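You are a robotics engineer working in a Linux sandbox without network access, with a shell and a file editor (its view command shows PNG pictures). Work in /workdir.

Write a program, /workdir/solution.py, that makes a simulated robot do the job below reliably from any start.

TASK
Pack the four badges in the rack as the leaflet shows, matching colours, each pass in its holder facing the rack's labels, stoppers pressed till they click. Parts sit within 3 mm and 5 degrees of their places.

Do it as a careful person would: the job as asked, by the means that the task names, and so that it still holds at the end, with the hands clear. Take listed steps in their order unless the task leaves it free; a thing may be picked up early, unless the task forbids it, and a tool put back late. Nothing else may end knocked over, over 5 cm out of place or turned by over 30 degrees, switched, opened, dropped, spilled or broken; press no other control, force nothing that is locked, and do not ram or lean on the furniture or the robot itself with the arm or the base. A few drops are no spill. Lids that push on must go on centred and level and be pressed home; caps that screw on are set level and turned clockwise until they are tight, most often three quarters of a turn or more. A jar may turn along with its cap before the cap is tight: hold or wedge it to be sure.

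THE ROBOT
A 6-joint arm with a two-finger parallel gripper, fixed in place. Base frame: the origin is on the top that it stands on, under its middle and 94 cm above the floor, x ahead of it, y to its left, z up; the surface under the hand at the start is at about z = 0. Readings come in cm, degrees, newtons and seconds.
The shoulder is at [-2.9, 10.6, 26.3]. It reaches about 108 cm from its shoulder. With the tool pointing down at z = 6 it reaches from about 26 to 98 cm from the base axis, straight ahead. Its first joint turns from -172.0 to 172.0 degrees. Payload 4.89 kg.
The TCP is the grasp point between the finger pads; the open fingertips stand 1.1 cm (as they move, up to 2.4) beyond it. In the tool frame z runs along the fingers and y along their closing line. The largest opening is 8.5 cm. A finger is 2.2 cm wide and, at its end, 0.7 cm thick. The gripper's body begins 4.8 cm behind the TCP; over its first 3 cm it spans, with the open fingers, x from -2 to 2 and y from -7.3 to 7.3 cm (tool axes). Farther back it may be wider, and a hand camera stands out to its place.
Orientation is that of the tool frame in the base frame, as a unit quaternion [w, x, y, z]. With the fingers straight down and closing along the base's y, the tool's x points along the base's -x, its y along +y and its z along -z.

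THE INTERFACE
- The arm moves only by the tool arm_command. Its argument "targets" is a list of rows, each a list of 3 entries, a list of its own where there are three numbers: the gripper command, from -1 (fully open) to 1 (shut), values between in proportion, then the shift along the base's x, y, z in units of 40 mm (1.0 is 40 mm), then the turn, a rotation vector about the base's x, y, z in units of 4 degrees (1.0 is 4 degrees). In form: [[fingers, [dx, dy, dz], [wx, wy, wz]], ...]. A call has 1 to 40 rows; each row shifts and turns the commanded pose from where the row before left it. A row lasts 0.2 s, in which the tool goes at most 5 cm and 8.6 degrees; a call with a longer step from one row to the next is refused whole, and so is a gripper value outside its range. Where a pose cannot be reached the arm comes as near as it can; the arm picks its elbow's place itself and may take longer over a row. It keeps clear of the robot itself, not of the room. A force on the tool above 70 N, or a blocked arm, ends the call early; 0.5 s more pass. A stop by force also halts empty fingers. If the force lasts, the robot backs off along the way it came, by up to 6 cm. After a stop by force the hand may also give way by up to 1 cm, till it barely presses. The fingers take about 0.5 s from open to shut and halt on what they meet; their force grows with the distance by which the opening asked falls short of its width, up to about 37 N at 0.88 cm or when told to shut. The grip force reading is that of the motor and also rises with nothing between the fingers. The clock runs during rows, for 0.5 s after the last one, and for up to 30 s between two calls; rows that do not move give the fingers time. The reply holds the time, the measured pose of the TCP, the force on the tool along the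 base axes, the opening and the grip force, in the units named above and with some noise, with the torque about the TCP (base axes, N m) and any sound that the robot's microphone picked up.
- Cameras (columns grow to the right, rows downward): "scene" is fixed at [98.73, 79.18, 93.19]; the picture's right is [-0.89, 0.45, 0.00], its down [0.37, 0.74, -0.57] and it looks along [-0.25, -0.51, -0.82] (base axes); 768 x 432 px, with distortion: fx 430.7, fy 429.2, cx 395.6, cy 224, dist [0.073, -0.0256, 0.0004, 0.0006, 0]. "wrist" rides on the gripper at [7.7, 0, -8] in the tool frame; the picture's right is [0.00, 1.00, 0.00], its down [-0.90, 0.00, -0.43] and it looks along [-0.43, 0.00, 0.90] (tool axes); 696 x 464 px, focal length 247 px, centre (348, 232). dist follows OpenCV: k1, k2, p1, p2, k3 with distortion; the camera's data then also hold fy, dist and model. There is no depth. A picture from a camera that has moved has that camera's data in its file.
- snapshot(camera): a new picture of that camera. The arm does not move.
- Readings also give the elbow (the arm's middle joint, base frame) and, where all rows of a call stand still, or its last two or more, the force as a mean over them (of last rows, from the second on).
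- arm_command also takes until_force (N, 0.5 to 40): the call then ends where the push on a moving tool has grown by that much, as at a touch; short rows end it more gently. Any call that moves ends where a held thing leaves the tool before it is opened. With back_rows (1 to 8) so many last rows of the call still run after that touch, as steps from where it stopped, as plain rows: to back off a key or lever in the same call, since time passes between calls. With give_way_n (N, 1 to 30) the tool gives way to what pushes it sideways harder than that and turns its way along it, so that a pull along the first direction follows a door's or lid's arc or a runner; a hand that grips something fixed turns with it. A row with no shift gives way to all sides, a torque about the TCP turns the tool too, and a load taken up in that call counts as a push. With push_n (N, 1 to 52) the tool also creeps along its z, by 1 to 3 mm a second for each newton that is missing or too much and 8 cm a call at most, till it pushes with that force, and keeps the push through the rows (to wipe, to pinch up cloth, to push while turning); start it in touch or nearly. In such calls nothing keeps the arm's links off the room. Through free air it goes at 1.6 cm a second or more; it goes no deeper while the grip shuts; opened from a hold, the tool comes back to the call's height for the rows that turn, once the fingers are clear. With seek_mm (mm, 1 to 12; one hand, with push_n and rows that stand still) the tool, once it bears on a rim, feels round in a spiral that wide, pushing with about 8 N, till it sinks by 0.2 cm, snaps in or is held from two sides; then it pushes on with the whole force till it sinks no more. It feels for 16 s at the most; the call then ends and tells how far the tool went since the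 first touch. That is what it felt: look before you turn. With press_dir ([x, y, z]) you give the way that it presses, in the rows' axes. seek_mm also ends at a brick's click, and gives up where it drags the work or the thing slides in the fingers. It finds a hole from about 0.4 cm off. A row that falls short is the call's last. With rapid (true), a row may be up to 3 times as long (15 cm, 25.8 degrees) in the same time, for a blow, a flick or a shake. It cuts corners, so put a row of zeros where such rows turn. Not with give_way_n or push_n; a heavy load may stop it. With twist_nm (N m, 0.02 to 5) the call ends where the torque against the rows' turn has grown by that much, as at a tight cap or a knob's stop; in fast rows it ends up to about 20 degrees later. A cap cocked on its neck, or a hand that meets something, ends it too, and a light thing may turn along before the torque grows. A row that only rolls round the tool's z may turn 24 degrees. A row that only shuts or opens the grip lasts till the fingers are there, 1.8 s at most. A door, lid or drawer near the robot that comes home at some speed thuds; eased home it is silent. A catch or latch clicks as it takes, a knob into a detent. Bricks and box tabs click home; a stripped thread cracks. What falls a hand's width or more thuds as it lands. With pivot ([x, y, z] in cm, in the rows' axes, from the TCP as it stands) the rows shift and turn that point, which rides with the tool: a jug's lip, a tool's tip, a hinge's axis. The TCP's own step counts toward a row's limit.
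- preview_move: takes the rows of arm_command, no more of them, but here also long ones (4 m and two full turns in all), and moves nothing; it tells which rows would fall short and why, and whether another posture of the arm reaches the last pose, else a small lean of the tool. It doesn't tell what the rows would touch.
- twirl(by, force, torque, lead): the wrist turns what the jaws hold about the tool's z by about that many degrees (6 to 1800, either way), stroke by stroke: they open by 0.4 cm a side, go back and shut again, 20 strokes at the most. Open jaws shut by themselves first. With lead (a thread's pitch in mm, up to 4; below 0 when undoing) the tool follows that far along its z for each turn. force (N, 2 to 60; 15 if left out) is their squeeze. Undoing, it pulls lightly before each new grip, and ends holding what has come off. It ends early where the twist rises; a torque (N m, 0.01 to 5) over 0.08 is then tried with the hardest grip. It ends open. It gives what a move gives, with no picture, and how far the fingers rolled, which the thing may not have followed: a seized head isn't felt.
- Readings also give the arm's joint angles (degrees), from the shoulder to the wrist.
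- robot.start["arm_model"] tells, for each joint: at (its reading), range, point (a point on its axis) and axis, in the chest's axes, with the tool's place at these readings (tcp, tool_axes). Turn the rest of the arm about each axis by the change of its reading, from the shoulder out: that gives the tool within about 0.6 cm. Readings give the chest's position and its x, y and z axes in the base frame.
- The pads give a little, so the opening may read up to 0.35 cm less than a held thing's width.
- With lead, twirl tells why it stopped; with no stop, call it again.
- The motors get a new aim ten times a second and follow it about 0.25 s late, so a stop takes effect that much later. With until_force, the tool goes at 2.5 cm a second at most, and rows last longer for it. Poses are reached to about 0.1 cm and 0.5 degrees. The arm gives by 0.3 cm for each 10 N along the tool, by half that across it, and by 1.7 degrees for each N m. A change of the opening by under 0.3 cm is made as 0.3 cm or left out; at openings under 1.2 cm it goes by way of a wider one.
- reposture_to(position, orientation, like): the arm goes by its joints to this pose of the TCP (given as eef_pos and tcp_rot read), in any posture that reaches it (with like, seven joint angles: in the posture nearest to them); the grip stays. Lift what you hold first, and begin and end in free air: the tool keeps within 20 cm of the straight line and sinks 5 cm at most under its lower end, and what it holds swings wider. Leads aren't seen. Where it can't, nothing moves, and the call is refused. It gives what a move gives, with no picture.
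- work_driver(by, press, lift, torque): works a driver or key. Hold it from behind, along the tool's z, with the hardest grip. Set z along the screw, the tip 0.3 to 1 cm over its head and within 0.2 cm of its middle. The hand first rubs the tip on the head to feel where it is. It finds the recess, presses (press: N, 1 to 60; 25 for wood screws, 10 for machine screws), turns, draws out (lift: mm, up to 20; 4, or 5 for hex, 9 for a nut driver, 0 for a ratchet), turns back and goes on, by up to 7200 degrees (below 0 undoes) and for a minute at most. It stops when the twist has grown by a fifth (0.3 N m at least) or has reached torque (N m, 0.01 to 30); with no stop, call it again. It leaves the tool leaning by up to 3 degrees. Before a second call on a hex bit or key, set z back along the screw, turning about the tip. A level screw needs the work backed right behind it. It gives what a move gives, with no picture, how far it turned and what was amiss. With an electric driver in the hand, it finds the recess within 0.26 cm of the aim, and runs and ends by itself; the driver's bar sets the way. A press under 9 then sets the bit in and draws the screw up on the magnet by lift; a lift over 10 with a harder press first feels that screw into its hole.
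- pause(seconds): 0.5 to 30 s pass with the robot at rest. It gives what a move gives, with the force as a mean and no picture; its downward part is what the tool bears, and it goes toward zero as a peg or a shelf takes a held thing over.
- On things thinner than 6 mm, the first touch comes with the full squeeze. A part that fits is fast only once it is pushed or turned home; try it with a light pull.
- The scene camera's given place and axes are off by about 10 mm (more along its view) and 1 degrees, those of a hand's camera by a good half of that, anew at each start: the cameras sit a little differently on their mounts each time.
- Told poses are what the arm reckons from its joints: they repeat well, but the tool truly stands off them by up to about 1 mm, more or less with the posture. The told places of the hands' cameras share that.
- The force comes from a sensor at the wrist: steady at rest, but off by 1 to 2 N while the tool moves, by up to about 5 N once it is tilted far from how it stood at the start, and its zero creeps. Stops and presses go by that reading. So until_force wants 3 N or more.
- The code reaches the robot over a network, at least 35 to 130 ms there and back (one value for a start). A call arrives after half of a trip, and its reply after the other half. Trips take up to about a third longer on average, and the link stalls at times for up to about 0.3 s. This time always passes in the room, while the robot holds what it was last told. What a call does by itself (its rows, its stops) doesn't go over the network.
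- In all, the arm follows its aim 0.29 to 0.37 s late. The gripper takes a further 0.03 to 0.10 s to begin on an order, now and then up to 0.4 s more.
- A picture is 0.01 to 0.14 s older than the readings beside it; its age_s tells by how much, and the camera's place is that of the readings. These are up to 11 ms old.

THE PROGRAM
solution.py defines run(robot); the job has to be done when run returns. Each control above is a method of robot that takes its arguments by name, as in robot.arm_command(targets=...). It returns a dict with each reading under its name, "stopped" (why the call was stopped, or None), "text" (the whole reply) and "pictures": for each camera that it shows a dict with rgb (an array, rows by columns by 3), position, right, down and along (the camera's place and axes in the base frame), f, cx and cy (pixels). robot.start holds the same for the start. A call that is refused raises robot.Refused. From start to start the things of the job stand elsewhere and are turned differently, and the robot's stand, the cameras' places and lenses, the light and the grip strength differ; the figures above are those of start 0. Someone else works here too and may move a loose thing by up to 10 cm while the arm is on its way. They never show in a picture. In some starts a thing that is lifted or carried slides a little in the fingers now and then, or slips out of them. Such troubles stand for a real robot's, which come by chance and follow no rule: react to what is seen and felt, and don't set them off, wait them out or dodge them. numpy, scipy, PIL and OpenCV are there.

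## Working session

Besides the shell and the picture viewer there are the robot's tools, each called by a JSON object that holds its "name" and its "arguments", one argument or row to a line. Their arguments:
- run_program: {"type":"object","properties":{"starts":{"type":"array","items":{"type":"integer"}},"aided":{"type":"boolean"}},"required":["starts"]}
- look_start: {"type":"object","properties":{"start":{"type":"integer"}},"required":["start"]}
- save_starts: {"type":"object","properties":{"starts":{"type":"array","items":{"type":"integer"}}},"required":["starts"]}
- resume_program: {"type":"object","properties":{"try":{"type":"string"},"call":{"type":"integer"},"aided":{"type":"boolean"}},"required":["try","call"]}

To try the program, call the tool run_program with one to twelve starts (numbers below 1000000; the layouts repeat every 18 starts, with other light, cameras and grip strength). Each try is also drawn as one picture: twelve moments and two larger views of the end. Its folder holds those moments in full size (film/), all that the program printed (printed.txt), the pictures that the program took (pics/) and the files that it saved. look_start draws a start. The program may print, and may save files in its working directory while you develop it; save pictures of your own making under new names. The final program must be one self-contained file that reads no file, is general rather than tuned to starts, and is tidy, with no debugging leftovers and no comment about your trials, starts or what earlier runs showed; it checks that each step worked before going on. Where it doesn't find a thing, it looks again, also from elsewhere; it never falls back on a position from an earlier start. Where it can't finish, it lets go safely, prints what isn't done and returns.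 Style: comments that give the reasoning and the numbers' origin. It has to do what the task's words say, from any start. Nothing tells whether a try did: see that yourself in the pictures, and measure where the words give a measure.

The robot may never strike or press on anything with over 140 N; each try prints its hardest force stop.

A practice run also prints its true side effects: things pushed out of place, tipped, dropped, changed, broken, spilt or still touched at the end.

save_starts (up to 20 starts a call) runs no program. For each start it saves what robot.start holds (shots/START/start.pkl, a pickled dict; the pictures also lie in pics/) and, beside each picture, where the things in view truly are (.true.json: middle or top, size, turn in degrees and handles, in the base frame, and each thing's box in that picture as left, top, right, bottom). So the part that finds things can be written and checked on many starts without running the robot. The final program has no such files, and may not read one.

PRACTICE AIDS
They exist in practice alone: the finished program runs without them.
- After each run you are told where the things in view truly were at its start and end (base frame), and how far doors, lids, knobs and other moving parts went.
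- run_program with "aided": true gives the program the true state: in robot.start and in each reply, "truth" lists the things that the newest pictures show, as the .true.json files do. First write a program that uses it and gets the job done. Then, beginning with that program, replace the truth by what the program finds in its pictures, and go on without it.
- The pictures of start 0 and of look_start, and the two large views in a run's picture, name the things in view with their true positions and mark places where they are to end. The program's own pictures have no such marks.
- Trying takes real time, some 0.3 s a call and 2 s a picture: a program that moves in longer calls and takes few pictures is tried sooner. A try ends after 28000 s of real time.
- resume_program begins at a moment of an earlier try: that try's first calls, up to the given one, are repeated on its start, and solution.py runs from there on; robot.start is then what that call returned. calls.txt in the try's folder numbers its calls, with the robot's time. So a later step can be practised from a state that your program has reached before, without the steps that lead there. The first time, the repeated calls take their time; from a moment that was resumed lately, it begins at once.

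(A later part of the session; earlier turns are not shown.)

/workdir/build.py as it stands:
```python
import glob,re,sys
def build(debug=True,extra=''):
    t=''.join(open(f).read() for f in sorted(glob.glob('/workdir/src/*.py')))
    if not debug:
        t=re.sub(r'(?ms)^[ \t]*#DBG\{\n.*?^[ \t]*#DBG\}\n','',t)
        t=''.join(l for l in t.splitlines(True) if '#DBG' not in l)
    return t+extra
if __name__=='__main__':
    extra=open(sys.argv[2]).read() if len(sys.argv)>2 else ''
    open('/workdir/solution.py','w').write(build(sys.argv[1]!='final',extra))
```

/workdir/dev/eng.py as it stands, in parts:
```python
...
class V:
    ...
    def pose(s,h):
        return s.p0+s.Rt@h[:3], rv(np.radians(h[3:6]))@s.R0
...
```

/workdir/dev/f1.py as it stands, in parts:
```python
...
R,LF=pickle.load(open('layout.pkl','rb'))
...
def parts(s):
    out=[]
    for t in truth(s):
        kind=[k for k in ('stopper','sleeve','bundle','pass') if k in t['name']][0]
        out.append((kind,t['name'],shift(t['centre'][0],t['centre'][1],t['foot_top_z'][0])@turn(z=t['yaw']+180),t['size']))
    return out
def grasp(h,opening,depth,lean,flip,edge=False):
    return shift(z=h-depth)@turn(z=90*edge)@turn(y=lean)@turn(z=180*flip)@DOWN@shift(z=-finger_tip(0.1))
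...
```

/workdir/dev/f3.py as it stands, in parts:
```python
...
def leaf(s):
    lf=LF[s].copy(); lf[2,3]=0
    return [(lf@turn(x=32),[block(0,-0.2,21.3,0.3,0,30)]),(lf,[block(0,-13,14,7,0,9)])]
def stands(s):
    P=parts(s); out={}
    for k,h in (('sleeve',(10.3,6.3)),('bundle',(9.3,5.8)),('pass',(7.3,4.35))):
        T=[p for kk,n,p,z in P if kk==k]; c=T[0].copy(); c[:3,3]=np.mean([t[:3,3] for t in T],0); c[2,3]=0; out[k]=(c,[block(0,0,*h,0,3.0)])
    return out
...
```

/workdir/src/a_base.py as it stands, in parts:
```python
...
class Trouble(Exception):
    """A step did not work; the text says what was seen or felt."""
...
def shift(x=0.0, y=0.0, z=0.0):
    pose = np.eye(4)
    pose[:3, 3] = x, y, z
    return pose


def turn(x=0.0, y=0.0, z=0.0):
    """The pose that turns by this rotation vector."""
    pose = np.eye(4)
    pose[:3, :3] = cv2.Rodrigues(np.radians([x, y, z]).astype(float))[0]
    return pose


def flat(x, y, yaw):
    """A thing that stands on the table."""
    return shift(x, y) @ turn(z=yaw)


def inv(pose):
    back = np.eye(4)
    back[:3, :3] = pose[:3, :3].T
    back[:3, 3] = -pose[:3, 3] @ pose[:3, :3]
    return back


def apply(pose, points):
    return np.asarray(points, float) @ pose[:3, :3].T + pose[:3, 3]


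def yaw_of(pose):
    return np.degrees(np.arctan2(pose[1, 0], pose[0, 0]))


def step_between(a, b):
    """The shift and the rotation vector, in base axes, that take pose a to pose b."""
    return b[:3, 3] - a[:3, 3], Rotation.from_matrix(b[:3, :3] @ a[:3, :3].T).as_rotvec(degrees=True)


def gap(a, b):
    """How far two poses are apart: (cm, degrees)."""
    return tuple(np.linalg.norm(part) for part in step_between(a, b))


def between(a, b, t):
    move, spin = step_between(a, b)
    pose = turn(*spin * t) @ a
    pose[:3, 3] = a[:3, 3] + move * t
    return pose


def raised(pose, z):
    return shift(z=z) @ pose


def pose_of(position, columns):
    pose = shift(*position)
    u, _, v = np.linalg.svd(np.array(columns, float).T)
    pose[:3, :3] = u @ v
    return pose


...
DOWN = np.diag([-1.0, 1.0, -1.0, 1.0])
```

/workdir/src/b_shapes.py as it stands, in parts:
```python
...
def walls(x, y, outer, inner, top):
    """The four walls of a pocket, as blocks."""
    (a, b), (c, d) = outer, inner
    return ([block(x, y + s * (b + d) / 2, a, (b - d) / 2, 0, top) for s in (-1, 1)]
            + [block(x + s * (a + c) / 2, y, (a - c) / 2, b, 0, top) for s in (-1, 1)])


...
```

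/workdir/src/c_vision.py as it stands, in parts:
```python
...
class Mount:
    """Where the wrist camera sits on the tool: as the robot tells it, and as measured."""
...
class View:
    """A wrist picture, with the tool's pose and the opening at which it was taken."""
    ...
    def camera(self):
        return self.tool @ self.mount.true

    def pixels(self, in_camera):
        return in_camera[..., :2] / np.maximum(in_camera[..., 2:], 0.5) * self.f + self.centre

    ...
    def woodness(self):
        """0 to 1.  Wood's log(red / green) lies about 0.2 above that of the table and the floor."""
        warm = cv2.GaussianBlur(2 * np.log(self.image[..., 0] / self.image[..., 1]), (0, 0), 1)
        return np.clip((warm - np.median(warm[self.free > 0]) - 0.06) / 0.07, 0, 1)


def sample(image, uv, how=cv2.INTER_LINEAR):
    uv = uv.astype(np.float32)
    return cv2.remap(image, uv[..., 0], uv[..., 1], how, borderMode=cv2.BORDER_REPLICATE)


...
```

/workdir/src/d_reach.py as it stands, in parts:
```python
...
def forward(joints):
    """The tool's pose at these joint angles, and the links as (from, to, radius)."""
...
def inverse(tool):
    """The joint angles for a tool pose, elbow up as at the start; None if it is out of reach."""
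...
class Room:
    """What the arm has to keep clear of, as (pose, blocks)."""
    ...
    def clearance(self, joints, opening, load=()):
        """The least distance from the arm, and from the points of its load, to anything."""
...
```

```bash
cd /workdir/dev; cat > f4.py <<'E'
from f3 import *
for s in (3,14):
    P=parts(s); kind,name,pose,size=max([p for p in P if p[0]=='stopper'],key=lambda p:np.hypot(p[2][0,3]-6,p[2][1,3]))
    print(s,xyy(pose),'leaf',xyy(LF[s]), 'top corners',apply(leaf(s)[0][0],[(21,0,30),(-21,0,30)]).round(1).tolist())
    for al in (0,20,-20,40,-40):
      for lean in (-70,-60,-50,-40,-30,-20,20,30,40,50,60,70):
        for flip in (0,1):
            g=turn(z=al)@grasp(1.7,4,0.95-abs(np.sin(np.radians(lean)))*1.1,lean,flip)
            q=inverse(pose@g)
            if q is None: continue
            c=[Room(t).clearance(q,4.0) for t in ([],)]
            FIX=FIXTURES[:]; FIXTURES[:]=[]
            c+=[Room(t).clearance(q,4.0) for t in (leaf(s),list(stands(s).values()))]
            FIXTURES[:]=FIX
            if c[0]>0: print('  ',al,lean,flip,q.round(0),np.round(c,1))
E
python f4.py
```

```text
3 [ 83.4 -66.8   1. ] leaf [ 43.98 -14.91 -88.37] top corners [[28.7, -36.3, 25.4], [27.5, 5.6, 25.4]]
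   0 -60 1 [-60.  91.  25. 156.  41. 138.] [ 0.8 -5.5  0.6]
   0 -50 1 [-58.  87.  26. 144.  49. 133.] [ 0.8 -3.   1.8]
   0 -40 0 [-57.  87.  19. 130.  57. -50.] [ 0.9 -3.1 -1.7]
   0 -40 1 [-57.  87.  19. 130.  57. 130.] [ 0.9 -3.1  3.4]
   -20 -60 1 [-56.  86.  40. 179.  58. 159.] [ 0.8 -2.6 -1.7]
   -20 -50 1 [-55.  82.  40. 166.  63. 155.] [ 0.8 -1.6  1.7]
   -20 -40 0 [-54.  81.  35. 150.  68. -28.] [ 0.9 -1.4 -1.7]
   -20 -40 1 [-54.  81.  35. 150.  68. 152.] [ 0.9 -1.4  3.2]
   -20 -30 0 [-53.  84.  22. 131.  74. -30.] [ 0.9 -2.4  0.6]
   -20 -30 1 [-53.  84.  22. 131.  74. 150.] [ 0.9 -2.4  4.3]
   -40 -40 0 [-50.  80.  39. 158.  83.  -9.] [ 0.9 -1.1 -0.8]
   -40 -30 0 [-50.  82.  26. 138.  85.  -9.] [ 0.9 -1.9  1.3]
14 [102.3  19.9 -11. ] leaf [ 46.5   16.01 -35.53] top corners [[54.4, -9.1, 25.4], [20.2, 15.3, 25.4]]
   0 -50 1 [   8.   77.   51.  177.  104. -168.] [ 0.8 -0.6  3.9]
   0 -40 0 [  7.  75.  48. 162. 101.  14.] [ 0.9 -0.2  1.6]
   0 -40 1 [   7.   75.   48.  162.  101. -166.] [ 0.9 -0.2  4.7]
   0 -30 0 [  6.  76.  40. 145.  98.  15.] [ 0.9 -0.3  3.2]
   0 -30 1 [   6.   76.   40.  145.   98. -165.] [ 0.9 -0.3  5.6]
   0 -20 0 [  5.  80.  26. 125.  96.  15.] [ 0.9 -1.5  5.1]
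   0 -20 1 [   5.   80.   26.  125.   96. -165.] [ 0.9 -1.5  6.4]
   20 -40 0 [  3.  73.  53. 166.  86.  -5.] [ 0.9  0.1 -1.2]
   20 -30 0 [  3.  74.  44. 148.  87.  -5.] [ 0.9 -0.1  1.1]
   20 -20 0 [  3.  78.  30. 128.  88.  -5.] [ 0.9 -1.1  3.4]
   -20 -60 1 [  13.   87.   35.  174.  127. -154.] [ 0.8 -2.5  0.2]
   -20 -50 1 [  12.   82.   38.  162.  121. -149.] [ 0.8 -1.6  5. ]
   -20 -40 0 [ 10.  80.  36. 148. 115.  34.] [ 0.9 -1.1  5.6]
   -20 -40 1 [  10.   80.   36.  148.  115. -146.] [ 0.9 -1.1  5.6]
   -20 -30 0 [  9.  80.  29. 133. 109.  36.] [ 0.9 -1.3  6.2]
   -20 -30 1 [   9.   80.   29.  133.  109. -144.] [ 0.9 -1.3  6.2]
   -20 -20 0 [  7.  87.  11. 114. 102.  36.] [ 0.9 -3.   6.8]
   -20 -20 1 [   7.   87.   11.  114.  102. -144.] [ 0.9 -3.   6.8]
   40 -60 1 [ -4.  79.  55. 190.  62. 162.] [ 0.8 -1.2 -1.6]
   40 -50 1 [ -2.  75.  55. 176.  66. 159.] [ 0.8 -0.3  2.9]
   40 -40 0 [ -1.  74.  51. 161.  71. -24.] [ 0.9  0.1 -1.7]
   40 -40 1 [ -1.  74.  51. 161.  71. 156.] [0.9 0.1 4.3]
   40 -30 0 [  0.  74.  43. 144.  76. -26.] [ 0.9 -0.1  0.6]
   40 -30 1 [  0.  74.  43. 144.  76. 154.] [ 0.9 -0.1  5.7]
   40 -20 0 [  1.  79.  28. 125.  81. -26.] [ 0.9 -1.2  2.8]
   40 -20 1 [  1.  79.  28. 125.  81. 154.] [ 0.9 -1.2  6.9]
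```

```bash
cd /workdir; cat > src/e_arm.py <<'E'

# --------------------------------------------------------------------------------- moving

def perch(tool, height):
    """The joints for this tool pose raised to a height, and drawn in if that is out of reach."""
    inward = np.r_[SHOULDER[:2] - tool[:2, 3], 0]
    for share in (0, 0.03, 0.06, 0.1, 0.15, 0.2, 0.3, -0.2, -0.5):
        joints = inverse(shift(*inward * share) @ raised(tool, max(height - tool[2, 3], 0)))
        if joints is not None:
            return joints
    return None


def glide(start, goal):
    """Joint angles from start to goal, so close together that each step fits in one row."""
    probes = [forward(q)[0] for q in np.linspace(start, goal, 7)]
    rows = 6 * max(max(np.divide(gap(a, b), (4.0, 7.5))) for a, b in zip(probes, probes[1:]))
    return list(np.linspace(start, goal, 2 + int(rows))[1:])


class Arm:
    """The robot's moves and pictures, and its newest readings."""

    def __init__(self, robot):
        self.robot, self.reply, self.mount = robot, robot.start, Mount(robot.start)
        self.fingers = -1.0

    @property
    def pose(self):
        w, x, y, z = self.reply["tcp_rot"]
        return pose_of(self.reply["eef_pos"], Rotation.from_quat([x, y, z, w]).as_matrix().T)

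    @property
    def joints(self):
        return np.delete(self.reply["joint angles"], 2)     # the third reading is a dummy

    @property
    def opening(self):
        return self.reply["width"]

    def follow(self, poses, rest=1, **options):
        """One row to each pose and some at rest.  Returns whether nothing stopped the arm."""
        steps = [step_between(a, b) for a, b in zip([self.pose, *poses], poses)]
        rows = [[self.fingers, (move / 4).tolist(), (spin / 4).tolist()] for move, spin in steps]
        rows += [[self.fingers, [0, 0, 0], [0, 0, 0]]] * rest
        for first in range(0, len(rows), 40):
            self.reply = self.robot.arm_command(targets=rows[first:first + 40], **options)
            log('cmd', len(rows), options, self.reply)  #DBG
            if self.reply["stopped"]:
                return False
        return True

    def straight(self, target, step=2.0, **options):
        start = self.pose
        rows = 1 + int(max(np.divide(gap(start, target), (step, 3 * step))))
        return self.follow([between(start, target, (k + 1) / rows) for k in range(rows)], **options)

    def route(self, target, room, load):
        """Joint angles to the target: the direct way if it is clear, else over the top of things."""
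        opening = np.ceil(self.opening * 2) / 2
        start, goal = self.joints, inverse(target)
        if goal is None:
            return None
        # The lagging arm cuts corners, so the way keeps 2 cm clear unless its ends have less.
        spare = min(2.0, *(room.clearance(q, opening, load) - 0.2 for q in (start, goal)))
        for height in (0, 22, 30, 38, 46, 56):
            stops = [start, *([perch(self.pose, height), perch(target, height)] if height else []), goal]
            if all(q is not None for q in stops):
                way = [q for a, b in zip(stops, stops[1:]) for q in glide(a, b)]
                halves = [(a + b) / 2 for a, b in zip([start, *way], way)]
                if all(room.clearance(q, opening, load) > spare for q in way + halves):
                    return way
        return None

    def travel(self, target, room, load=()):
        way = self.route(target, room, load)
        if way is None:
            raise Trouble("no clear way for the arm")
        if not self.follow([forward(q)[0] for q in way[:-1]] + [target], rest=2):
            raise Trouble(f"stopped on the way: {self.reply['stopped']}")

    def grip(self, opening):
        self.fingers = float(np.clip(1 - opening / 4.25, -1, 1))
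        self.follow([], rest=2)

    def look(self):
        shot = self.robot.snapshot(camera="wrist")  #DBG
        return keep(View(shot["pictures"]["wrist"], self.opening, self.mount), shot)  #DBG
        return View(self.robot.snapshot(camera="wrist")["pictures"]["wrist"], self.opening, self.mount)
E
cat > src/0_dbg.py <<'E'
E
rm src/0_dbg.py
cat >> src/a_base.py <<'E'
#DBG{
import pickle, time
_LOG = []; _N = [0]; _TRUTH = [None]; _TAG = ['']
def log(*a):
    if a[0] == 'cmd':
        o = a[3]; _CLK[0] = o['clock']
        a = ('  cmd', a[1], a[2] or '', o['clock'], o['eef_pos'], 'F', o['wrist_force'], o['ft_torque'], 'w', o['width'], o['grasp_force'], o['stopped'] or '', o.get('heard', ''))
    with open('log.txt', 'a') as f:
        print(*[np.round(x, 2).tolist() if isinstance(x, (np.ndarray, np.floating)) else x for x in a], file=f)
_CLK = [0]
def keep(view, shot):
    view.number = _N[0]; _N[0] += 1; _TRUTH[0] = shot.get('truth'); view.truth = _TRUTH[0]
    pic = dict(shot['pictures']['wrist']); pic['rgb'] = cv2.imencode('.png', pic['rgb'])[1]
    pickle.dump(dict(picture=pic, width=view.opening, truth=view.truth, mount=view.mount.true, tag=_TAG[0]), open('v%03d.pkl' % view.number, 'wb'))
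    log('look', view.number, _TAG[0], view.tool[:3, 3])
    return view
def xyy(T): return np.array([T[0, 3], T[1, 3], yaw_of(T)])
#DBG}
E
cat >> src/c_vision.py <<'E'


def wood_map(views, origin, cell, size):
    """The wood that the views show, from above, at about the height of the rack's walls."""
    y, x = np.mgrid[:size[0], :size[1]]
    grid = np.dstack([origin[0] + cell * x, origin[1] + cell * y, np.full(size, 2.5)])
    wood, total = np.zeros(size, np.float32), np.full(size, 1e-9, np.float32)
    for view in views:
        in_camera = apply(inv(view.camera), grid)
        uv = view.pixels(in_camera)
        steepness = view.camera[2, 3] / np.linalg.norm(in_camera, axis=2)
        weight = (in_camera[..., 2] > 2) * sample(view.free, uv, cv2.INTER_NEAREST) * steepness ** 8
        wood += weight * sample(view.woodness(), uv)
        total += weight
    return wood / total


def rough_rack(views):
    """The rack as the only bar of wood 42 cm long with bare table round it; None if there is none."""
    origin, cell = (-40, -110), 0.6
    wood = wood_map(views, origin, cell, (366, 260))
    y, x = np.mgrid[-43:44, -43:44] * cell
    best, pose = 0.55, None             # a whole rack scores over 0.8, a stand about 0.4
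    for yaw in range(0, 180, 3):
        along, across = np.abs(apply(turn(z=-yaw), np.dstack([x, y, 0 * x]))[..., :2]).transpose(2, 0, 1)
        bar = (along < 21) & (across < 2.2)
        ring = (along < 24) & (across < 7) & ((along > 22) | (across > 4.5))
        score = cv2.filter2D(wood, -1, (bar / bar.sum() - ring / ring.sum()).astype(np.float32))
        row, column = np.unravel_index(score.argmax(), score.shape)
        if score[row, column] > best:
            best, pose = score[row, column], flat(origin[0] + cell * column, origin[1] + cell * row, yaw)
    return pose
E
cat > dev/x1.py <<'E'

def run(robot):
    arm = Arm(robot); room = Room([])
    arm.straight(raised(arm.pose, 45 - arm.pose[2, 3]), step=4)
    azimuths = list(range(-90, 91, 30))
    if arm.pose[1, 3] > 0: azimuths.reverse()
    V = []; arm.mount.margin = 25; _TAG[0] = 'survey'
    for a in azimuths:
        arm.travel(flat(*SHOULDER[:2], a) @ shift(52, 0, 58) @ turn(z=-90) @ DOWN, room)
        V.append(arm.look())
    rack = rough_rack(V); log(xyy(rack)); _TAG[0] = 'high'
    q = perch(shift(rack[0, 3], rack[1, 3], 0) @ turn(z=np.degrees(np.arctan2(rack[1, 3], rack[0, 3]))) @ DOWN, 34)
    for roll in sorted((-135, -45, 45, 135), key=lambda r: r * -np.sign(arm.joints[5])):
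        q[5] = roll; arm.travel(forward(q)[0], room); arm.look()
    log('cpu', time.process_time())
E
python build.py dbg dev/x1.py; python -c "import solution"
```

```text
(no output)
```

{"name": "run_program", "arguments": {
  "starts": [0,1,2,3,4,5,6,7,8],
  "aided": true
}}

```text
start 0: the program crashed; ended at 21 s after 15 calls; force stops 0; side effects: none; picture: runs/014_start0/film.png
truly, at the start (base frame, cm): clear badge sleeve middle [78.4, -9.5, 6.8], turned 91.0 degrees; orange lanyard bundle middle [62.5, 59.4, 6.2], turned 97.0 degrees; visitor pass middle [71.5, 48.5, 5.3], turned 87.0 degrees; clear badge sleeve middle [78.1, 1.1, 6.8], turned 91.0 degrees; black lanyard bundle middle [70.9, 60.4, 6.2], turned 97.0 degrees; staff pass middle [65.5, 48.8, 5.3], turned 87.0 degrees; clear badge sleeve middle [70.8, -9.7, 6.8], turned 91.0 degrees; blue lanyard bundle middle [61.4, 69.0, 6.2], turned 97.0 degrees; contractor pass middle [71.1, 40.9, 5.3], turned 87.0 degrees; clear badge sleeve middle [70.5, 0.9, 6.8], turned 91.0 degrees; green lanyard bundle middle [69.8, 69.9, 6.2], turned 97.0 degrees; press pass middle [65.3, 41.2, 5.3], turned 87.0 degrees; sleeve stopper middle [58.9, 48.8, 0.9], turned -118.0 degrees; sleeve stopper middle [52.9, 3.4, 0.9], turned 103.0 degrees; sleeve stopper middle [60.2, 23.7, 0.9], turned -83.0 degrees; sleeve stopper middle [70.1, 18.6, 0.9], turned 31.0 degrees
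truly, at the end (base frame, cm): clear badge sleeve middle [78.4, -9.5, 6.8], turned 91.0 degrees; orange lanyard bundle middle [62.5, 59.4, 6.2], turned 97.0 degrees; visitor pass middle [71.5, 48.5, 5.3], turned 87.0 degrees; clear badge sleeve middle [78.1, 1.1, 6.8], turned 91.0 degrees; black lanyard bundle middle [70.9, 60.4, 6.2], turned 97.0 degrees; staff pass middle [65.5, 48.8, 5.3], turned 87.0 degrees; clear badge sleeve middle [70.8, -9.7, 6.8], turned 91.0 degrees; blue lanyard bundle middle [61.4, 69.0, 6.2], turned 97.0 degrees; contractor pass middle [71.1, 40.9, 5.3], turned 87.0 degrees; clear badge sleeve middle [70.5, 0.9, 6.8], turned 91.0 degrees; green lanyard bundle middle [69.8, 69.9, 6.2], turned 97.0 degrees; press pass middle [65.3, 41.2, 5.3], turned 87.0 degrees; sleeve stopper middle [58.9, 48.8, 0.9], turned -118.0 degrees; sleeve stopper middle [52.9, 3.4, 0.9], turned 103.0 degrees; sleeve stopper middle [60.2, 23.7, 0.9], turned -83.0 degrees; sleeve stopper middle [70.1, 18.6, 0.9], turned 31.0 degrees
Traceback (most recent call last):
  File "solution.py", line 654, in run
    rack = rough_rack(V); log(xyy(rack)); _TAG[0] = 'high'
                          ~~~^^^^^^^^^^^
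  File "solution.py", line 91, in log
    if a[0] == 'cmd':
       ^^^^^^^^^^^^^
ValueError: The truth value of an array with more than one element is ambiguous. Use a.any() or a.all()

start 1: the program crashed; ended at 23 s after 15 calls; force stops 0; side effects: none; picture: runs/014_start1/film.png
truly, at the start (base frame, cm): clear badge sleeve middle [69.7, -20.5, 6.8], turned 64.0 degrees; orange lanyard bundle middle [82.3, 47.5, 6.2], turned 96.0 degrees; visitor pass middle [65.9, 25.2, 5.3], turned 89.0 degrees; clear badge sleeve middle [74.4, -11.0, 6.8], turned 64.0 degrees; black lanyard bundle middle [90.6, 48.5, 6.2], turned 96.0 degrees; staff pass middle [59.9, 25.3, 5.3], turned 89.0 degrees; clear badge sleeve middle [62.9, -17.1, 6.8], turned 64.0 degrees; blue lanyard bundle middle [81.2, 57.1, 6.2], turned 96.0 degrees; contractor pass middle [65.7, 17.6, 5.3], turned 89.0 degrees; clear badge sleeve middle [67.6, -7.6, 6.8], turned 64.0 degrees; green lanyard bundle middle [89.5, 58.0, 6.2], turned 96.0 degrees; press pass middle [60.0, 17.7, 5.3], turned 89.0 degrees; sleeve stopper middle [77.1, 16.9, 0.9], turned -115.0 degrees; sleeve stopper middle [95.2, 7.2, 0.9], turned -112.0 degrees; sleeve stopper middle [63.7, 5.3, 0.9], turned -82.0 degrees; sleeve stopper middle [74.9, 5.1, 0.9], turned 33.0 degrees
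truly, at the end (base frame, cm): clear badge sleeve middle [69.7, -20.5, 6.8], turned 64.0 degrees; orange lanyard bundle middle [82.3, 47.5, 6.2], turned 96.0 degrees; visitor pass middle [65.9, 25.2, 5.3], turned 89.0 degrees; clear badge sleeve middle [74.4, -11.0, 6.8], turned 64.0 degrees; black lanyard bundle middle [90.6, 48.5, 6.2], turned 96.0 degrees; staff pass middle [59.9, 25.3, 5.3], turned 89.0 degrees; clear badge sleeve middle [62.9, -17.1, 6.8], turned 64.0 degrees; blue lanyard bundle middle [81.2, 57.1, 6.2], turned 96.0 degrees; contractor pass middle [65.7, 17.6, 5.3], turned 89.0 degrees; clear badge sleeve middle [67.6, -7.6, 6.8], turned 64.0 degrees; green lanyard bundle middle [89.5, 58.0, 6.2], turned 96.0 degrees; press pass middle [60.0, 17.7, 5.3], turned 89.0 degrees; sleeve stopper middle [77.1, 16.9, 0.9], turned -115.0 degrees; sleeve stopper middle [95.2, 7.2, 0.9], turned -112.0 degrees; sleeve stopper middle [63.7, 5.3, 0.9], turned -82.0 degrees; sleeve stopper middle [74.9, 5.1, 0.9], turned 33.0 degrees
Traceback (most recent call last):
  File "solution.py", line 654, in run
    rack = rough_rack(V); log(xyy(rack)); _TAG[0] = 'high'
                          ~~~^^^^^^^^^^^
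  File "solution.py", line 91, in log
    if a[0] == 'cmd':
       ^^^^^^^^^^^^^
ValueError: The truth value of an array with more than one element is ambiguous. Use a.any() or a.all()

start 2: the program crashed; ended at 24 s after 15 calls; force stops 0; side effects: none; picture: runs/014_start2/film.png
truly, at the start (base frame, cm): clear badge sleeve middle [103.5, 6.9, 6.8], turned 115.0 degrees; orange lanyard bundle middle [52.4, 59.2, 6.2], turned 155.0 degrees; visitor pass middle [59.7, 40.2, 5.3], turned 136.0 degrees; clear badge sleeve middle [99.0, 16.5, 6.8], turned 115.0 degrees; black lanyard bundle middle [56.0, 66.7, 6.2], turned 155.0 degrees; staff pass middle [55.5, 35.9, 5.3], turned 136.0 degrees; clear badge sleeve middle [96.7, 3.7, 6.8], turned 115.0 degrees; blue lanyard bundle middle [43.7, 63.3, 6.2], turned 155.0 degrees; contractor pass middle [65.1, 34.9, 5.3], turned 136.0 degrees; clear badge sleeve middle [92.2, 13.3, 6.8], turned 115.0 degrees; green lanyard bundle middle [47.3, 70.9, 6.2], turned 155.0 degrees; press pass middle [61.1, 30.8, 5.3], turned 136.0 degrees; sleeve stopper middle [73.4, 12.1, 0.9], turned -94.0 degrees; sleeve stopper middle [79.2, 2.3, 0.9], turned 41.0 degrees; sleeve stopper middle [68.9, 25.9, 0.9], turned -173.0 degrees; sleeve stopper middle [60.9, 17.9, 0.9], turned -20.0 degrees
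truly, at the end (base frame, cm): clear badge sleeve middle [103.5, 6.9, 6.8], turned 115.0 degrees; orange lanyard bundle middle [52.4, 59.2, 6.2], turned 155.0 degrees; visitor pass middle [59.7, 40.2, 5.3], turned 136.0 degrees; clear badge sleeve middle [99.0, 16.5, 6.8], turned 115.0 degrees; black lanyard bundle middle [56.0, 66.7, 6.2], turned 155.0 degrees; staff pass middle [55.5, 35.9, 5.3], turned 136.0 degrees; clear badge sleeve middle [96.7, 3.7, 6.8], turned 115.0 degrees; blue lanyard bundle middle [43.7, 63.3, 6.2], turned 155.0 degrees; contractor pass middle [65.1, 34.9, 5.3], turned 136.0 degrees; clear badge sleeve middle [92.2, 13.3, 6.8], turned 115.0 degrees; green lanyard bundle middle [47.3, 70.9, 6.2], turned 155.0 degrees; press pass middle [61.1, 30.8, 5.3], turned 136.0 degrees; sleeve stopper middle [73.4, 12.1, 0.9], turned -94.0 degrees; sleeve stopper middle [79.2, 2.3, 0.9], turned 41.0 degrees; sleeve stopper middle [68.9, 25.9, 0.9], turned -173.0 degrees; sleeve stopper middle [60.9, 17.9, 0.9], turned -20.0 degrees
Traceback (most recent call last):
  File "solution.py", line 654, in run
    rack = rough_rack(V); log(xyy(rack)); _TAG[0] = 'high'
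                          ~~~^^^^^^^^^^^
  File "solution.py", line 91, in log
    if a[0] == 'cmd':
       ^^^^^^^^^^^^^
ValueError: The truth value of an array with more than one element is ambiguous. Use a.any() or a.all()

start 3: the program crashed; ended at 25 s after 15 calls; force stops 0; side effects: none; picture: runs/014_start3/film.png
truly, at the start (base frame, cm): clear badge sleeve middle [68.7, -61.6, 6.8], turned 106.0 degrees; orange lanyard bundle middle [64.1, 8.4, 6.2], turned 91.0 degrees; visitor pass middle [65.6, -2.4, 5.3], turned 87.0 degrees; clear badge sleeve middle [65.8, -51.4, 6.8], turned 106.0 degrees; black lanyard bundle middle [72.5, 8.6, 6.2], turned 91.0 degrees; staff pass middle [59.6, -2.1, 5.3], turned 87.0 degrees; clear badge sleeve middle [61.4, -63.7, 6.8], turned 106.0 degrees; blue lanyard bundle middle [63.8, 18.0, 6.2], turned 91.0 degrees; contractor pass middle [65.2, -10.0, 5.3], turned 87.0 degrees; clear badge sleeve middle [58.4, -53.5, 6.8], turned 106.0 degrees; green lanyard bundle middle [72.2, 18.2, 6.2], turned 91.0 degrees; press pass middle [59.5, -9.7, 5.3], turned 87.0 degrees; sleeve stopper middle [64.0, -33.9, 0.9], turned 0.0 degrees; sleeve stopper middle [50.5, -12.5, 0.9], turned -29.0 degrees; sleeve stopper middle [52.1, -21.5, 0.9], turned -59.0 degrees; sleeve stopper middle [83.4, -66.8, 0.9], turned -179.0 degrees
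truly, at the end (base frame, cm): clear badge sleeve middle [68.7, -61.6, 6.8], turned 106.0 degrees; orange lanyard bundle middle [64.1, 8.4, 6.2], turned 91.0 degrees; visitor pass middle [65.6, -2.4, 5.3], turned 87.0 degrees; clear badge sleeve middle [65.8, -51.4, 6.8], turned 106.0 degrees; black lanyard bundle middle [72.5, 8.6, 6.2], turned 91.0 degrees; staff pass middle [59.6, -2.1, 5.3], turned 87.0 degrees; clear badge sleeve middle [61.4, -63.7, 6.8], turned 106.0 degrees; blue lanyard bundle middle [63.8, 18.0, 6.2], turned 91.0 degrees; contractor pass middle [65.2, -10.0, 5.3], turned 87.0 degrees; clear badge sleeve middle [58.4, -53.5, 6.8], turned 106.0 degrees; green lanyard bundle middle [72.2, 18.2, 6.2], turned 91.0 degrees; press pass middle [59.5, -9.7, 5.3], turned 87.0 degrees; sleeve stopper middle [64.0, -33.9, 0.9], turned 0.0 degrees; sleeve stopper middle [50.5, -12.5, 0.9], turned -29.0 degrees; sleeve stopper middle [52.1, -21.5, 0.9], turned -59.0 degrees; sleeve stopper middle [83.4, -66.8, 0.9], turned -179.0 degrees
Traceback (most recent call last):
  File "solution.py", line 654, in run
    rack = rough_rack(V); log(xyy(rack)); _TAG[0] = 'high'
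                          ~~~^^^^^^^^^^^
  File "solution.py", line 91, in log
    if a[0] == 'cmd':
       ^^^^^^^^^^^^^
ValueError: The truth value of an array with more than one element is ambiguous. Use a.any() or a.all()

start 4: the program crashed; ended at 24 s after 15 calls; force stops 0; side effects: none; picture: runs/014_start4/film.png
truly, at the start (base frame, cm): clear badge sleeve middle [92.2, -14.4, 6.8], turned 157.0 degrees; orange lanyard bundle middle [15.7, -40.4, 6.2], turned 166.0 degrees; visitor pass middle [27.7, -32.0, 5.3], turned -180.0 degrees; clear badge sleeve middle [82.4, -10.2, 6.8], turned 157.0 degrees; black lanyard bundle middle [17.8, -32.2, 6.2], turned 166.0 degrees; staff pass middle [27.7, -38.0, 5.3], turned -180.0 degrees; clear badge sleeve middle [89.2, -21.4, 6.8], turned 157.0 degrees; blue lanyard bundle middle [6.4, -38.0, 6.2], turned 166.0 degrees; contractor pass middle [35.3, -32.0, 5.3], turned -180.0 degrees; clear badge sleeve middle [79.4, -17.2, 6.8], turned 157.0 degrees; green lanyard bundle middle [8.5, -29.8, 6.2], turned 166.0 degrees; press pass middle [35.3, -37.8, 5.3], turned -180.0 degrees; sleeve stopper middle [59.7, -36.2, 0.9], turned -20.0 degrees; sleeve stopper middle [85.1, -37.8, 0.9], turned 131.0 degrees; sleeve stopper middle [72.6, -34.6, 0.9], turned 36.0 degrees; sleeve stopper middle [48.8, -32.9, 0.9], turned -12.0 degrees
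truly, at the end (base frame, cm): clear badge sleeve middle [92.2, -14.4, 6.8], turned 157.0 degrees; orange lanyard bundle middle [15.7, -40.4, 6.2], turned 166.0 degrees; visitor pass middle [27.7, -32.0, 5.3], turned -180.0 degrees; clear badge sleeve middle [82.4, -10.2, 6.8], turned 157.0 degrees; black lanyard bundle middle [17.8, -32.2, 6.2], turned 166.0 degrees; staff pass middle [27.7, -38.0, 5.3], turned -180.0 degrees; clear badge sleeve middle [89.2, -21.4, 6.8], turned 157.0 degrees; blue lanyard bundle middle [6.4, -38.0, 6.2], turned 166.0 degrees; contractor pass middle [35.3, -32.0, 5.3], turned -180.0 degrees; clear badge sleeve middle [79.4, -17.2, 6.8], turned 157.0 degrees; green lanyard bundle middle [8.5, -29.8, 6.2], turned 166.0 degrees; press pass middle [35.3, -37.8, 5.3], turned -180.0 degrees; sleeve stopper middle [59.7, -36.2, 0.9], turned -20.0 degrees; sleeve stopper middle [85.1, -37.8, 0.9], turned 131.0 degrees; sleeve stopper middle [72.6, -34.6, 0.9], turned 36.0 degrees; sleeve stopper middle [48.8, -32.9, 0.9], turned -12.0 degrees
Traceback (most recent call last):
  File "solution.py", line 654, in run
    rack = rough_rack(V); log(xyy(rack)); _TAG[0] = 'high'
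                          ~~~^^^^^^^^^^^
  File "solution.py", line 91, in log
    if a[0] == 'cmd':
       ^^^^^^^^^^^^^
ValueError: The truth value of an array with more than one element is ambiguous. Use a.any() or a.all()

start 5: the program crashed; ended at 22 s after 15 calls; force stops 0; side effects: none; picture: runs/014_start5/film.png
truly, at the start (base frame, cm): clear badge sleeve middle [64.8, -58.4, 6.8], turned 70.0 degrees; orange lanyard bundle middle [98.3, 4.7, 6.2], turned 74.0 degrees; visitor pass middle [89.8, -3.8, 5.3], turned 64.0 degrees; clear badge sleeve middle [68.4, -48.5, 6.8], turned 70.0 degrees; black lanyard bundle middle [106.4, 2.4, 6.2], turned 74.0 degrees; staff pass middle [84.4, -1.2, 5.3], turned 64.0 degrees; clear badge sleeve middle [57.6, -55.8, 6.8], turned 70.0 degrees; blue lanyard bundle middle [100.9, 13.9, 6.2], turned 74.0 degrees; contractor pass middle [86.5, -10.6, 5.3], turned 64.0 degrees; clear badge sleeve middle [61.2, -45.9, 6.8], turned 70.0 degrees; green lanyard bundle middle [109.0, 11.7, 6.2], turned 74.0 degrees; press pass middle [81.3, -8.1, 5.3], turned 64.0 degrees; sleeve stopper middle [59.8, -17.9, 0.9], turned 83.0 degrees; sleeve stopper middle [44.9, -31.2, 0.9], turned 59.0 degrees; sleeve stopper middle [77.0, 1.1, 0.9], turned -122.0 degrees; sleeve stopper middle [72.6, -15.7, 0.9], turned -175.0 degrees
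truly, at the end (base frame, cm): clear badge sleeve middle [64.8, -58.4, 6.8], turned 70.0 degrees; orange lanyard bundle middle [98.3, 4.7, 6.2], turned 74.0 degrees; visitor pass middle [89.8, -3.8, 5.3], turned 64.0 degrees; clear badge sleeve middle [68.4, -48.5, 6.8], turned 70.0 degrees; black lanyard bundle middle [106.4, 2.4, 6.2], turned 74.0 degrees; staff pass middle [84.4, -1.2, 5.3], turned 64.0 degrees; clear badge sleeve middle [57.6, -55.8, 6.8], turned 70.0 degrees; blue lanyard bundle middle [100.9, 13.9, 6.2], turned 74.0 degrees; contractor pass middle [86.5, -10.6, 5.3], turned 64.0 degrees; clear badge sleeve middle [61.2, -45.9, 6.8], turned 70.0 degrees; green lanyard bundle middle [109.0, 11.7, 6.2], turned 74.0 degrees; press pass middle [81.3, -8.1, 5.3], turned 64.0 degrees; sleeve stopper middle [59.8, -17.9, 0.9], turned 83.0 degrees; sleeve stopper middle [44.9, -31.2, 0.9], turned 59.0 degrees; sleeve stopper middle [77.0, 1.1, 0.9], turned -122.0 degrees; sleeve stopper middle [72.6, -15.7, 0.9], turned -175.0 degrees
Traceback (most recent call last):
  File "solution.py", line 654, in run
    rack = rough_rack(V); log(xyy(rack)); _TAG[0] = 'high'
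                          ~~~^^^^^^^^^^^
  File "solution.py", line 91, in log
    if a[0] == 'cmd':
       ^^^^^^^^^^^^^
ValueError: The truth value of an array with more than one element is ambiguous. Use a.any() or a.all()

start 6: the program crashed; ended at 24 s after 15 calls; force stops 0; side effects: none; picture: runs/014_start6/film.png
truly, at the start (base frame, cm): clear badge sleeve middle [73.0, -14.2, 6.8], turned 90.0 degrees; orange lanyard bundle middle [66.4, 54.5, 6.2], turned 103.0 degrees; visitor pass middle [58.6, 38.8, 5.3], turned 54.0 degrees; clear badge sleeve middle [73.0, -3.6, 6.8], turned 90.0 degrees; black lanyard bundle middle [74.6, 56.4, 6.2], turned 103.0 degrees; staff pass middle [53.7, 42.2, 5.3], turned 54.0 degrees; clear badge sleeve middle [65.4, -14.2, 6.8], turned 90.0 degrees; blue lanyard bundle middle [64.3, 63.9, 6.2], turned 103.0 degrees; contractor pass middle [54.2, 32.6, 5.3], turned 54.0 degrees; clear badge sleeve middle [65.4, -3.6, 6.8], turned 90.0 degrees; green lanyard bundle middle [72.5, 65.7, 6.2], turned 103.0 degrees; press pass middle [49.5, 35.9, 5.3], turned 54.0 degrees; sleeve stopper middle [60.3, 22.1, 0.9], turned 128.0 degrees; sleeve stopper middle [54.3, -7.9, 0.9], turned 3.0 degrees; sleeve stopper middle [50.7, 4.8, 0.9], turned -92.0 degrees; sleeve stopper middle [90.0, -4.3, 0.9], turned 38.0 degrees
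truly, at the end (base frame, cm): clear badge sleeve middle [73.0, -14.2, 6.8], turned 90.0 degrees; orange lanyard bundle middle [66.4, 54.5, 6.2], turned 103.0 degrees; visitor pass middle [58.6, 38.8, 5.3], turned 54.0 degrees; clear badge sleeve middle [73.0, -3.6, 6.8], turned 90.0 degrees; black lanyard bundle middle [74.6, 56.4, 6.2], turned 103.0 degrees; staff pass middle [53.7, 42.2, 5.3], turned 54.0 degrees; clear badge sleeve middle [65.4, -14.2, 6.8], turned 90.0 degrees; blue lanyard bundle middle [64.3, 63.9, 6.2], turned 103.0 degrees; contractor pass middle [54.2, 32.6, 5.3], turned 54.0 degrees; clear badge sleeve middle [65.4, -3.6, 6.8], turned 90.0 degrees; green lanyard bundle middle [72.5, 65.7, 6.2], turned 103.0 degrees; press pass middle [49.5, 35.9, 5.3], turned 54.0 degrees; sleeve stopper middle [60.3, 22.1, 0.9], turned 128.0 degrees; sleeve stopper middle [54.3, -7.9, 0.9], turned 3.0 degrees; sleeve stopper middle [50.7, 4.8, 0.9], turned -92.0 degrees; sleeve stopper middle [90.0, -4.3, 0.9], turned 38.0 degrees
Traceback (most recent call last):
  File "solution.py", line 654, in run
    rack = rough_rack(V); log(xyy(rack)); _TAG[0] = 'high'
                          ~~~^^^^^^^^^^^
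  File "solution.py", line 91, in log
    if a[0] == 'cmd':
       ^^^^^^^^^^^^^
ValueError: The truth value of an array with more than one element is ambiguous. Use a.any() or a.all()

start 7: the program crashed; ended at 21 s after 15 calls; force stops 0; side effects: none; picture: runs/014_start7/film.png
truly, at the start (base frame, cm): clear badge sleeve middle [100.0, 10.1, 6.8], turned 121.0 degrees; orange lanyard bundle middle [52.5, 66.6, 6.2], turned 130.0 degrees; visitor pass middle [47.7, 46.7, 5.3], turned 149.0 degrees; clear badge sleeve middle [94.5, 19.2, 6.8], turned 121.0 degrees; black lanyard bundle middle [59.0, 71.9, 6.2], turned 130.0 degrees; staff pass middle [44.6, 41.5, 5.3], turned 149.0 degrees; clear badge sleeve middle [93.5, 6.2, 6.8], turned 121.0 degrees; blue lanyard bundle middle [46.4, 74.0, 6.2], turned 130.0 degrees; contractor pass middle [54.2, 42.8, 5.3], turned 149.0 degrees; clear badge sleeve middle [88.0, 15.3, 6.8], turned 121.0 degrees; green lanyard bundle middle [52.8, 79.3, 6.2], turned 130.0 degrees; press pass middle [51.3, 37.9, 5.3], turned 149.0 degrees; sleeve stopper middle [67.7, 22.2, 0.9], turned 81.0 degrees; sleeve stopper middle [63.7, 31.2, 0.9], turned -84.0 degrees; sleeve stopper middle [78.9, 22.5, 0.9], turned -120.0 degrees; sleeve stopper middle [98.4, 42.3, 0.9], turned 50.0 degrees
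truly, at the end (base frame, cm): clear badge sleeve middle [100.0, 10.1, 6.8], turned 121.0 degrees; orange lanyard bundle middle [52.5, 66.6, 6.2], turned 130.0 degrees; visitor pass middle [47.7, 46.7, 5.3], turned 149.0 degrees; clear badge sleeve middle [94.5, 19.2, 6.8], turned 121.0 degrees; black lanyard bundle middle [59.0, 71.9, 6.2], turned 130.0 degrees; staff pass middle [44.6, 41.5, 5.3], turned 149.0 degrees; clear badge sleeve middle [93.5, 6.2, 6.8], turned 121.0 degrees; blue lanyard bundle middle [46.4, 74.0, 6.2], turned 130.0 degrees; contractor pass middle [54.2, 42.8, 5.3], turned 149.0 degrees; clear badge sleeve middle [88.0, 15.3, 6.8], turned 121.0 degrees; green lanyard bundle middle [52.8, 79.3, 6.2], turned 130.0 degrees; press pass middle [51.3, 37.9, 5.3], turned 149.0 degrees; sleeve stopper middle [67.7, 22.2, 0.9], turned 81.0 degrees; sleeve stopper middle [63.7, 31.2, 0.9], turned -84.0 degrees; sleeve stopper middle [78.9, 22.5, 0.9], turned -120.0 degrees; sleeve stopper middle [98.4, 42.3, 0.9], turned 50.0 degrees
Traceback (most recent call last):
  File "solution.py", line 654, in run
    rack = rough_rack(V); log(xyy(rack)); _TAG[0] = 'high'
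                          ~~~^^^^^^^^^^^
  File "solution.py", line 91, in log
    if a[0] == 'cmd':
       ^^^^^^^^^^^^^
ValueError: The truth value of an array with more than one element is ambiguous. Use a.any() or a.all()

start 8: the program crashed; ended at 23 s after 15 calls; force stops 0; side effects: none; picture: runs/014_start8/film.png
truly, at the start (base frame, cm): clear badge sleeve middle [78.0, -22.3, 6.8], turned 84.0 degrees; orange lanyard bundle middle [67.3, 50.5, 6.2], turned 77.0 degrees; visitor pass middle [74.5, 36.1, 5.3], turned 99.0 degrees; clear badge sleeve middle [79.1, -11.7, 6.8], turned 84.0 degrees; black lanyard bundle middle [75.5, 48.6, 6.2], turned 77.0 degrees; staff pass middle [68.6, 35.2, 5.3], turned 99.0 degrees; clear badge sleeve middle [70.4, -21.5, 6.8], turned 84.0 degrees; blue lanyard bundle middle [69.5, 59.9, 6.2], turned 77.0 degrees; contractor pass middle [75.7, 28.6, 5.3], turned 99.0 degrees; clear badge sleeve middle [71.5, -11.0, 6.8], turned 84.0 degrees; green lanyard bundle middle [77.7, 58.0, 6.2], turned 77.0 degrees; press pass middle [70.0, 27.7, 5.3], turned 99.0 degrees; sleeve stopper middle [61.1, 4.5, 0.9], turned 159.0 degrees; sleeve stopper middle [62.7, -5.2, 0.9], turned -111.0 degrees; sleeve stopper middle [91.4, -19.4, 0.9], turned 81.0 degrees; sleeve stopper middle [60.3, 19.3, 0.9], turned 74.0 degrees
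truly, at the end (base frame, cm): clear badge sleeve middle [78.0, -22.3, 6.8], turned 84.0 degrees; orange lanyard bundle middle [67.3, 50.5, 6.2], turned 77.0 degrees; visitor pass middle [74.5, 36.1, 5.3], turned 99.0 degrees; clear badge sleeve middle [79.1, -11.7, 6.8], turned 84.0 degrees; black lanyard bundle middle [75.5, 48.6, 6.2], turned 77.0 degrees; staff pass middle [68.6, 35.2, 5.3], turned 99.0 degrees; clear badge sleeve middle [70.4, -21.5, 6.8], turned 84.0 degrees; blue lanyard bundle middle [69.5, 59.9, 6.2], turned 77.0 degrees; contractor pass middle [75.7, 28.6, 5.3], turned 99.0 degrees; clear badge sleeve middle [71.5, -11.0, 6.8], turned 84.0 degrees; green lanyard bundle middle [77.7, 58.0, 6.2], turned 77.0 degrees; press pass middle [70.0, 27.7, 5.3], turned 99.0 degrees; sleeve stopper middle [61.1, 4.5, 0.9], turned 159.0 degrees; sleeve stopper middle [62.7, -5.2, 0.9], turned -111.0 degrees; sleeve stopper middle [91.4, -19.4, 0.9], turned 81.0 degrees; sleeve stopper middle [60.3, 19.3, 0.9], turned 74.0 degrees
Traceback (most recent call last):
  File "solution.py", line 654, in run
    rack = rough_rack(V); log(xyy(rack)); _TAG[0] = 'high'
                          ~~~^^^^^^^^^^^
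  File "solution.py", line 91, in log
    if a[0] == 'cmd':
       ^^^^^^^^^^^^^
ValueError: The truth value of an array with more than one element is ambiguous. Use a.any() or a.all()
```

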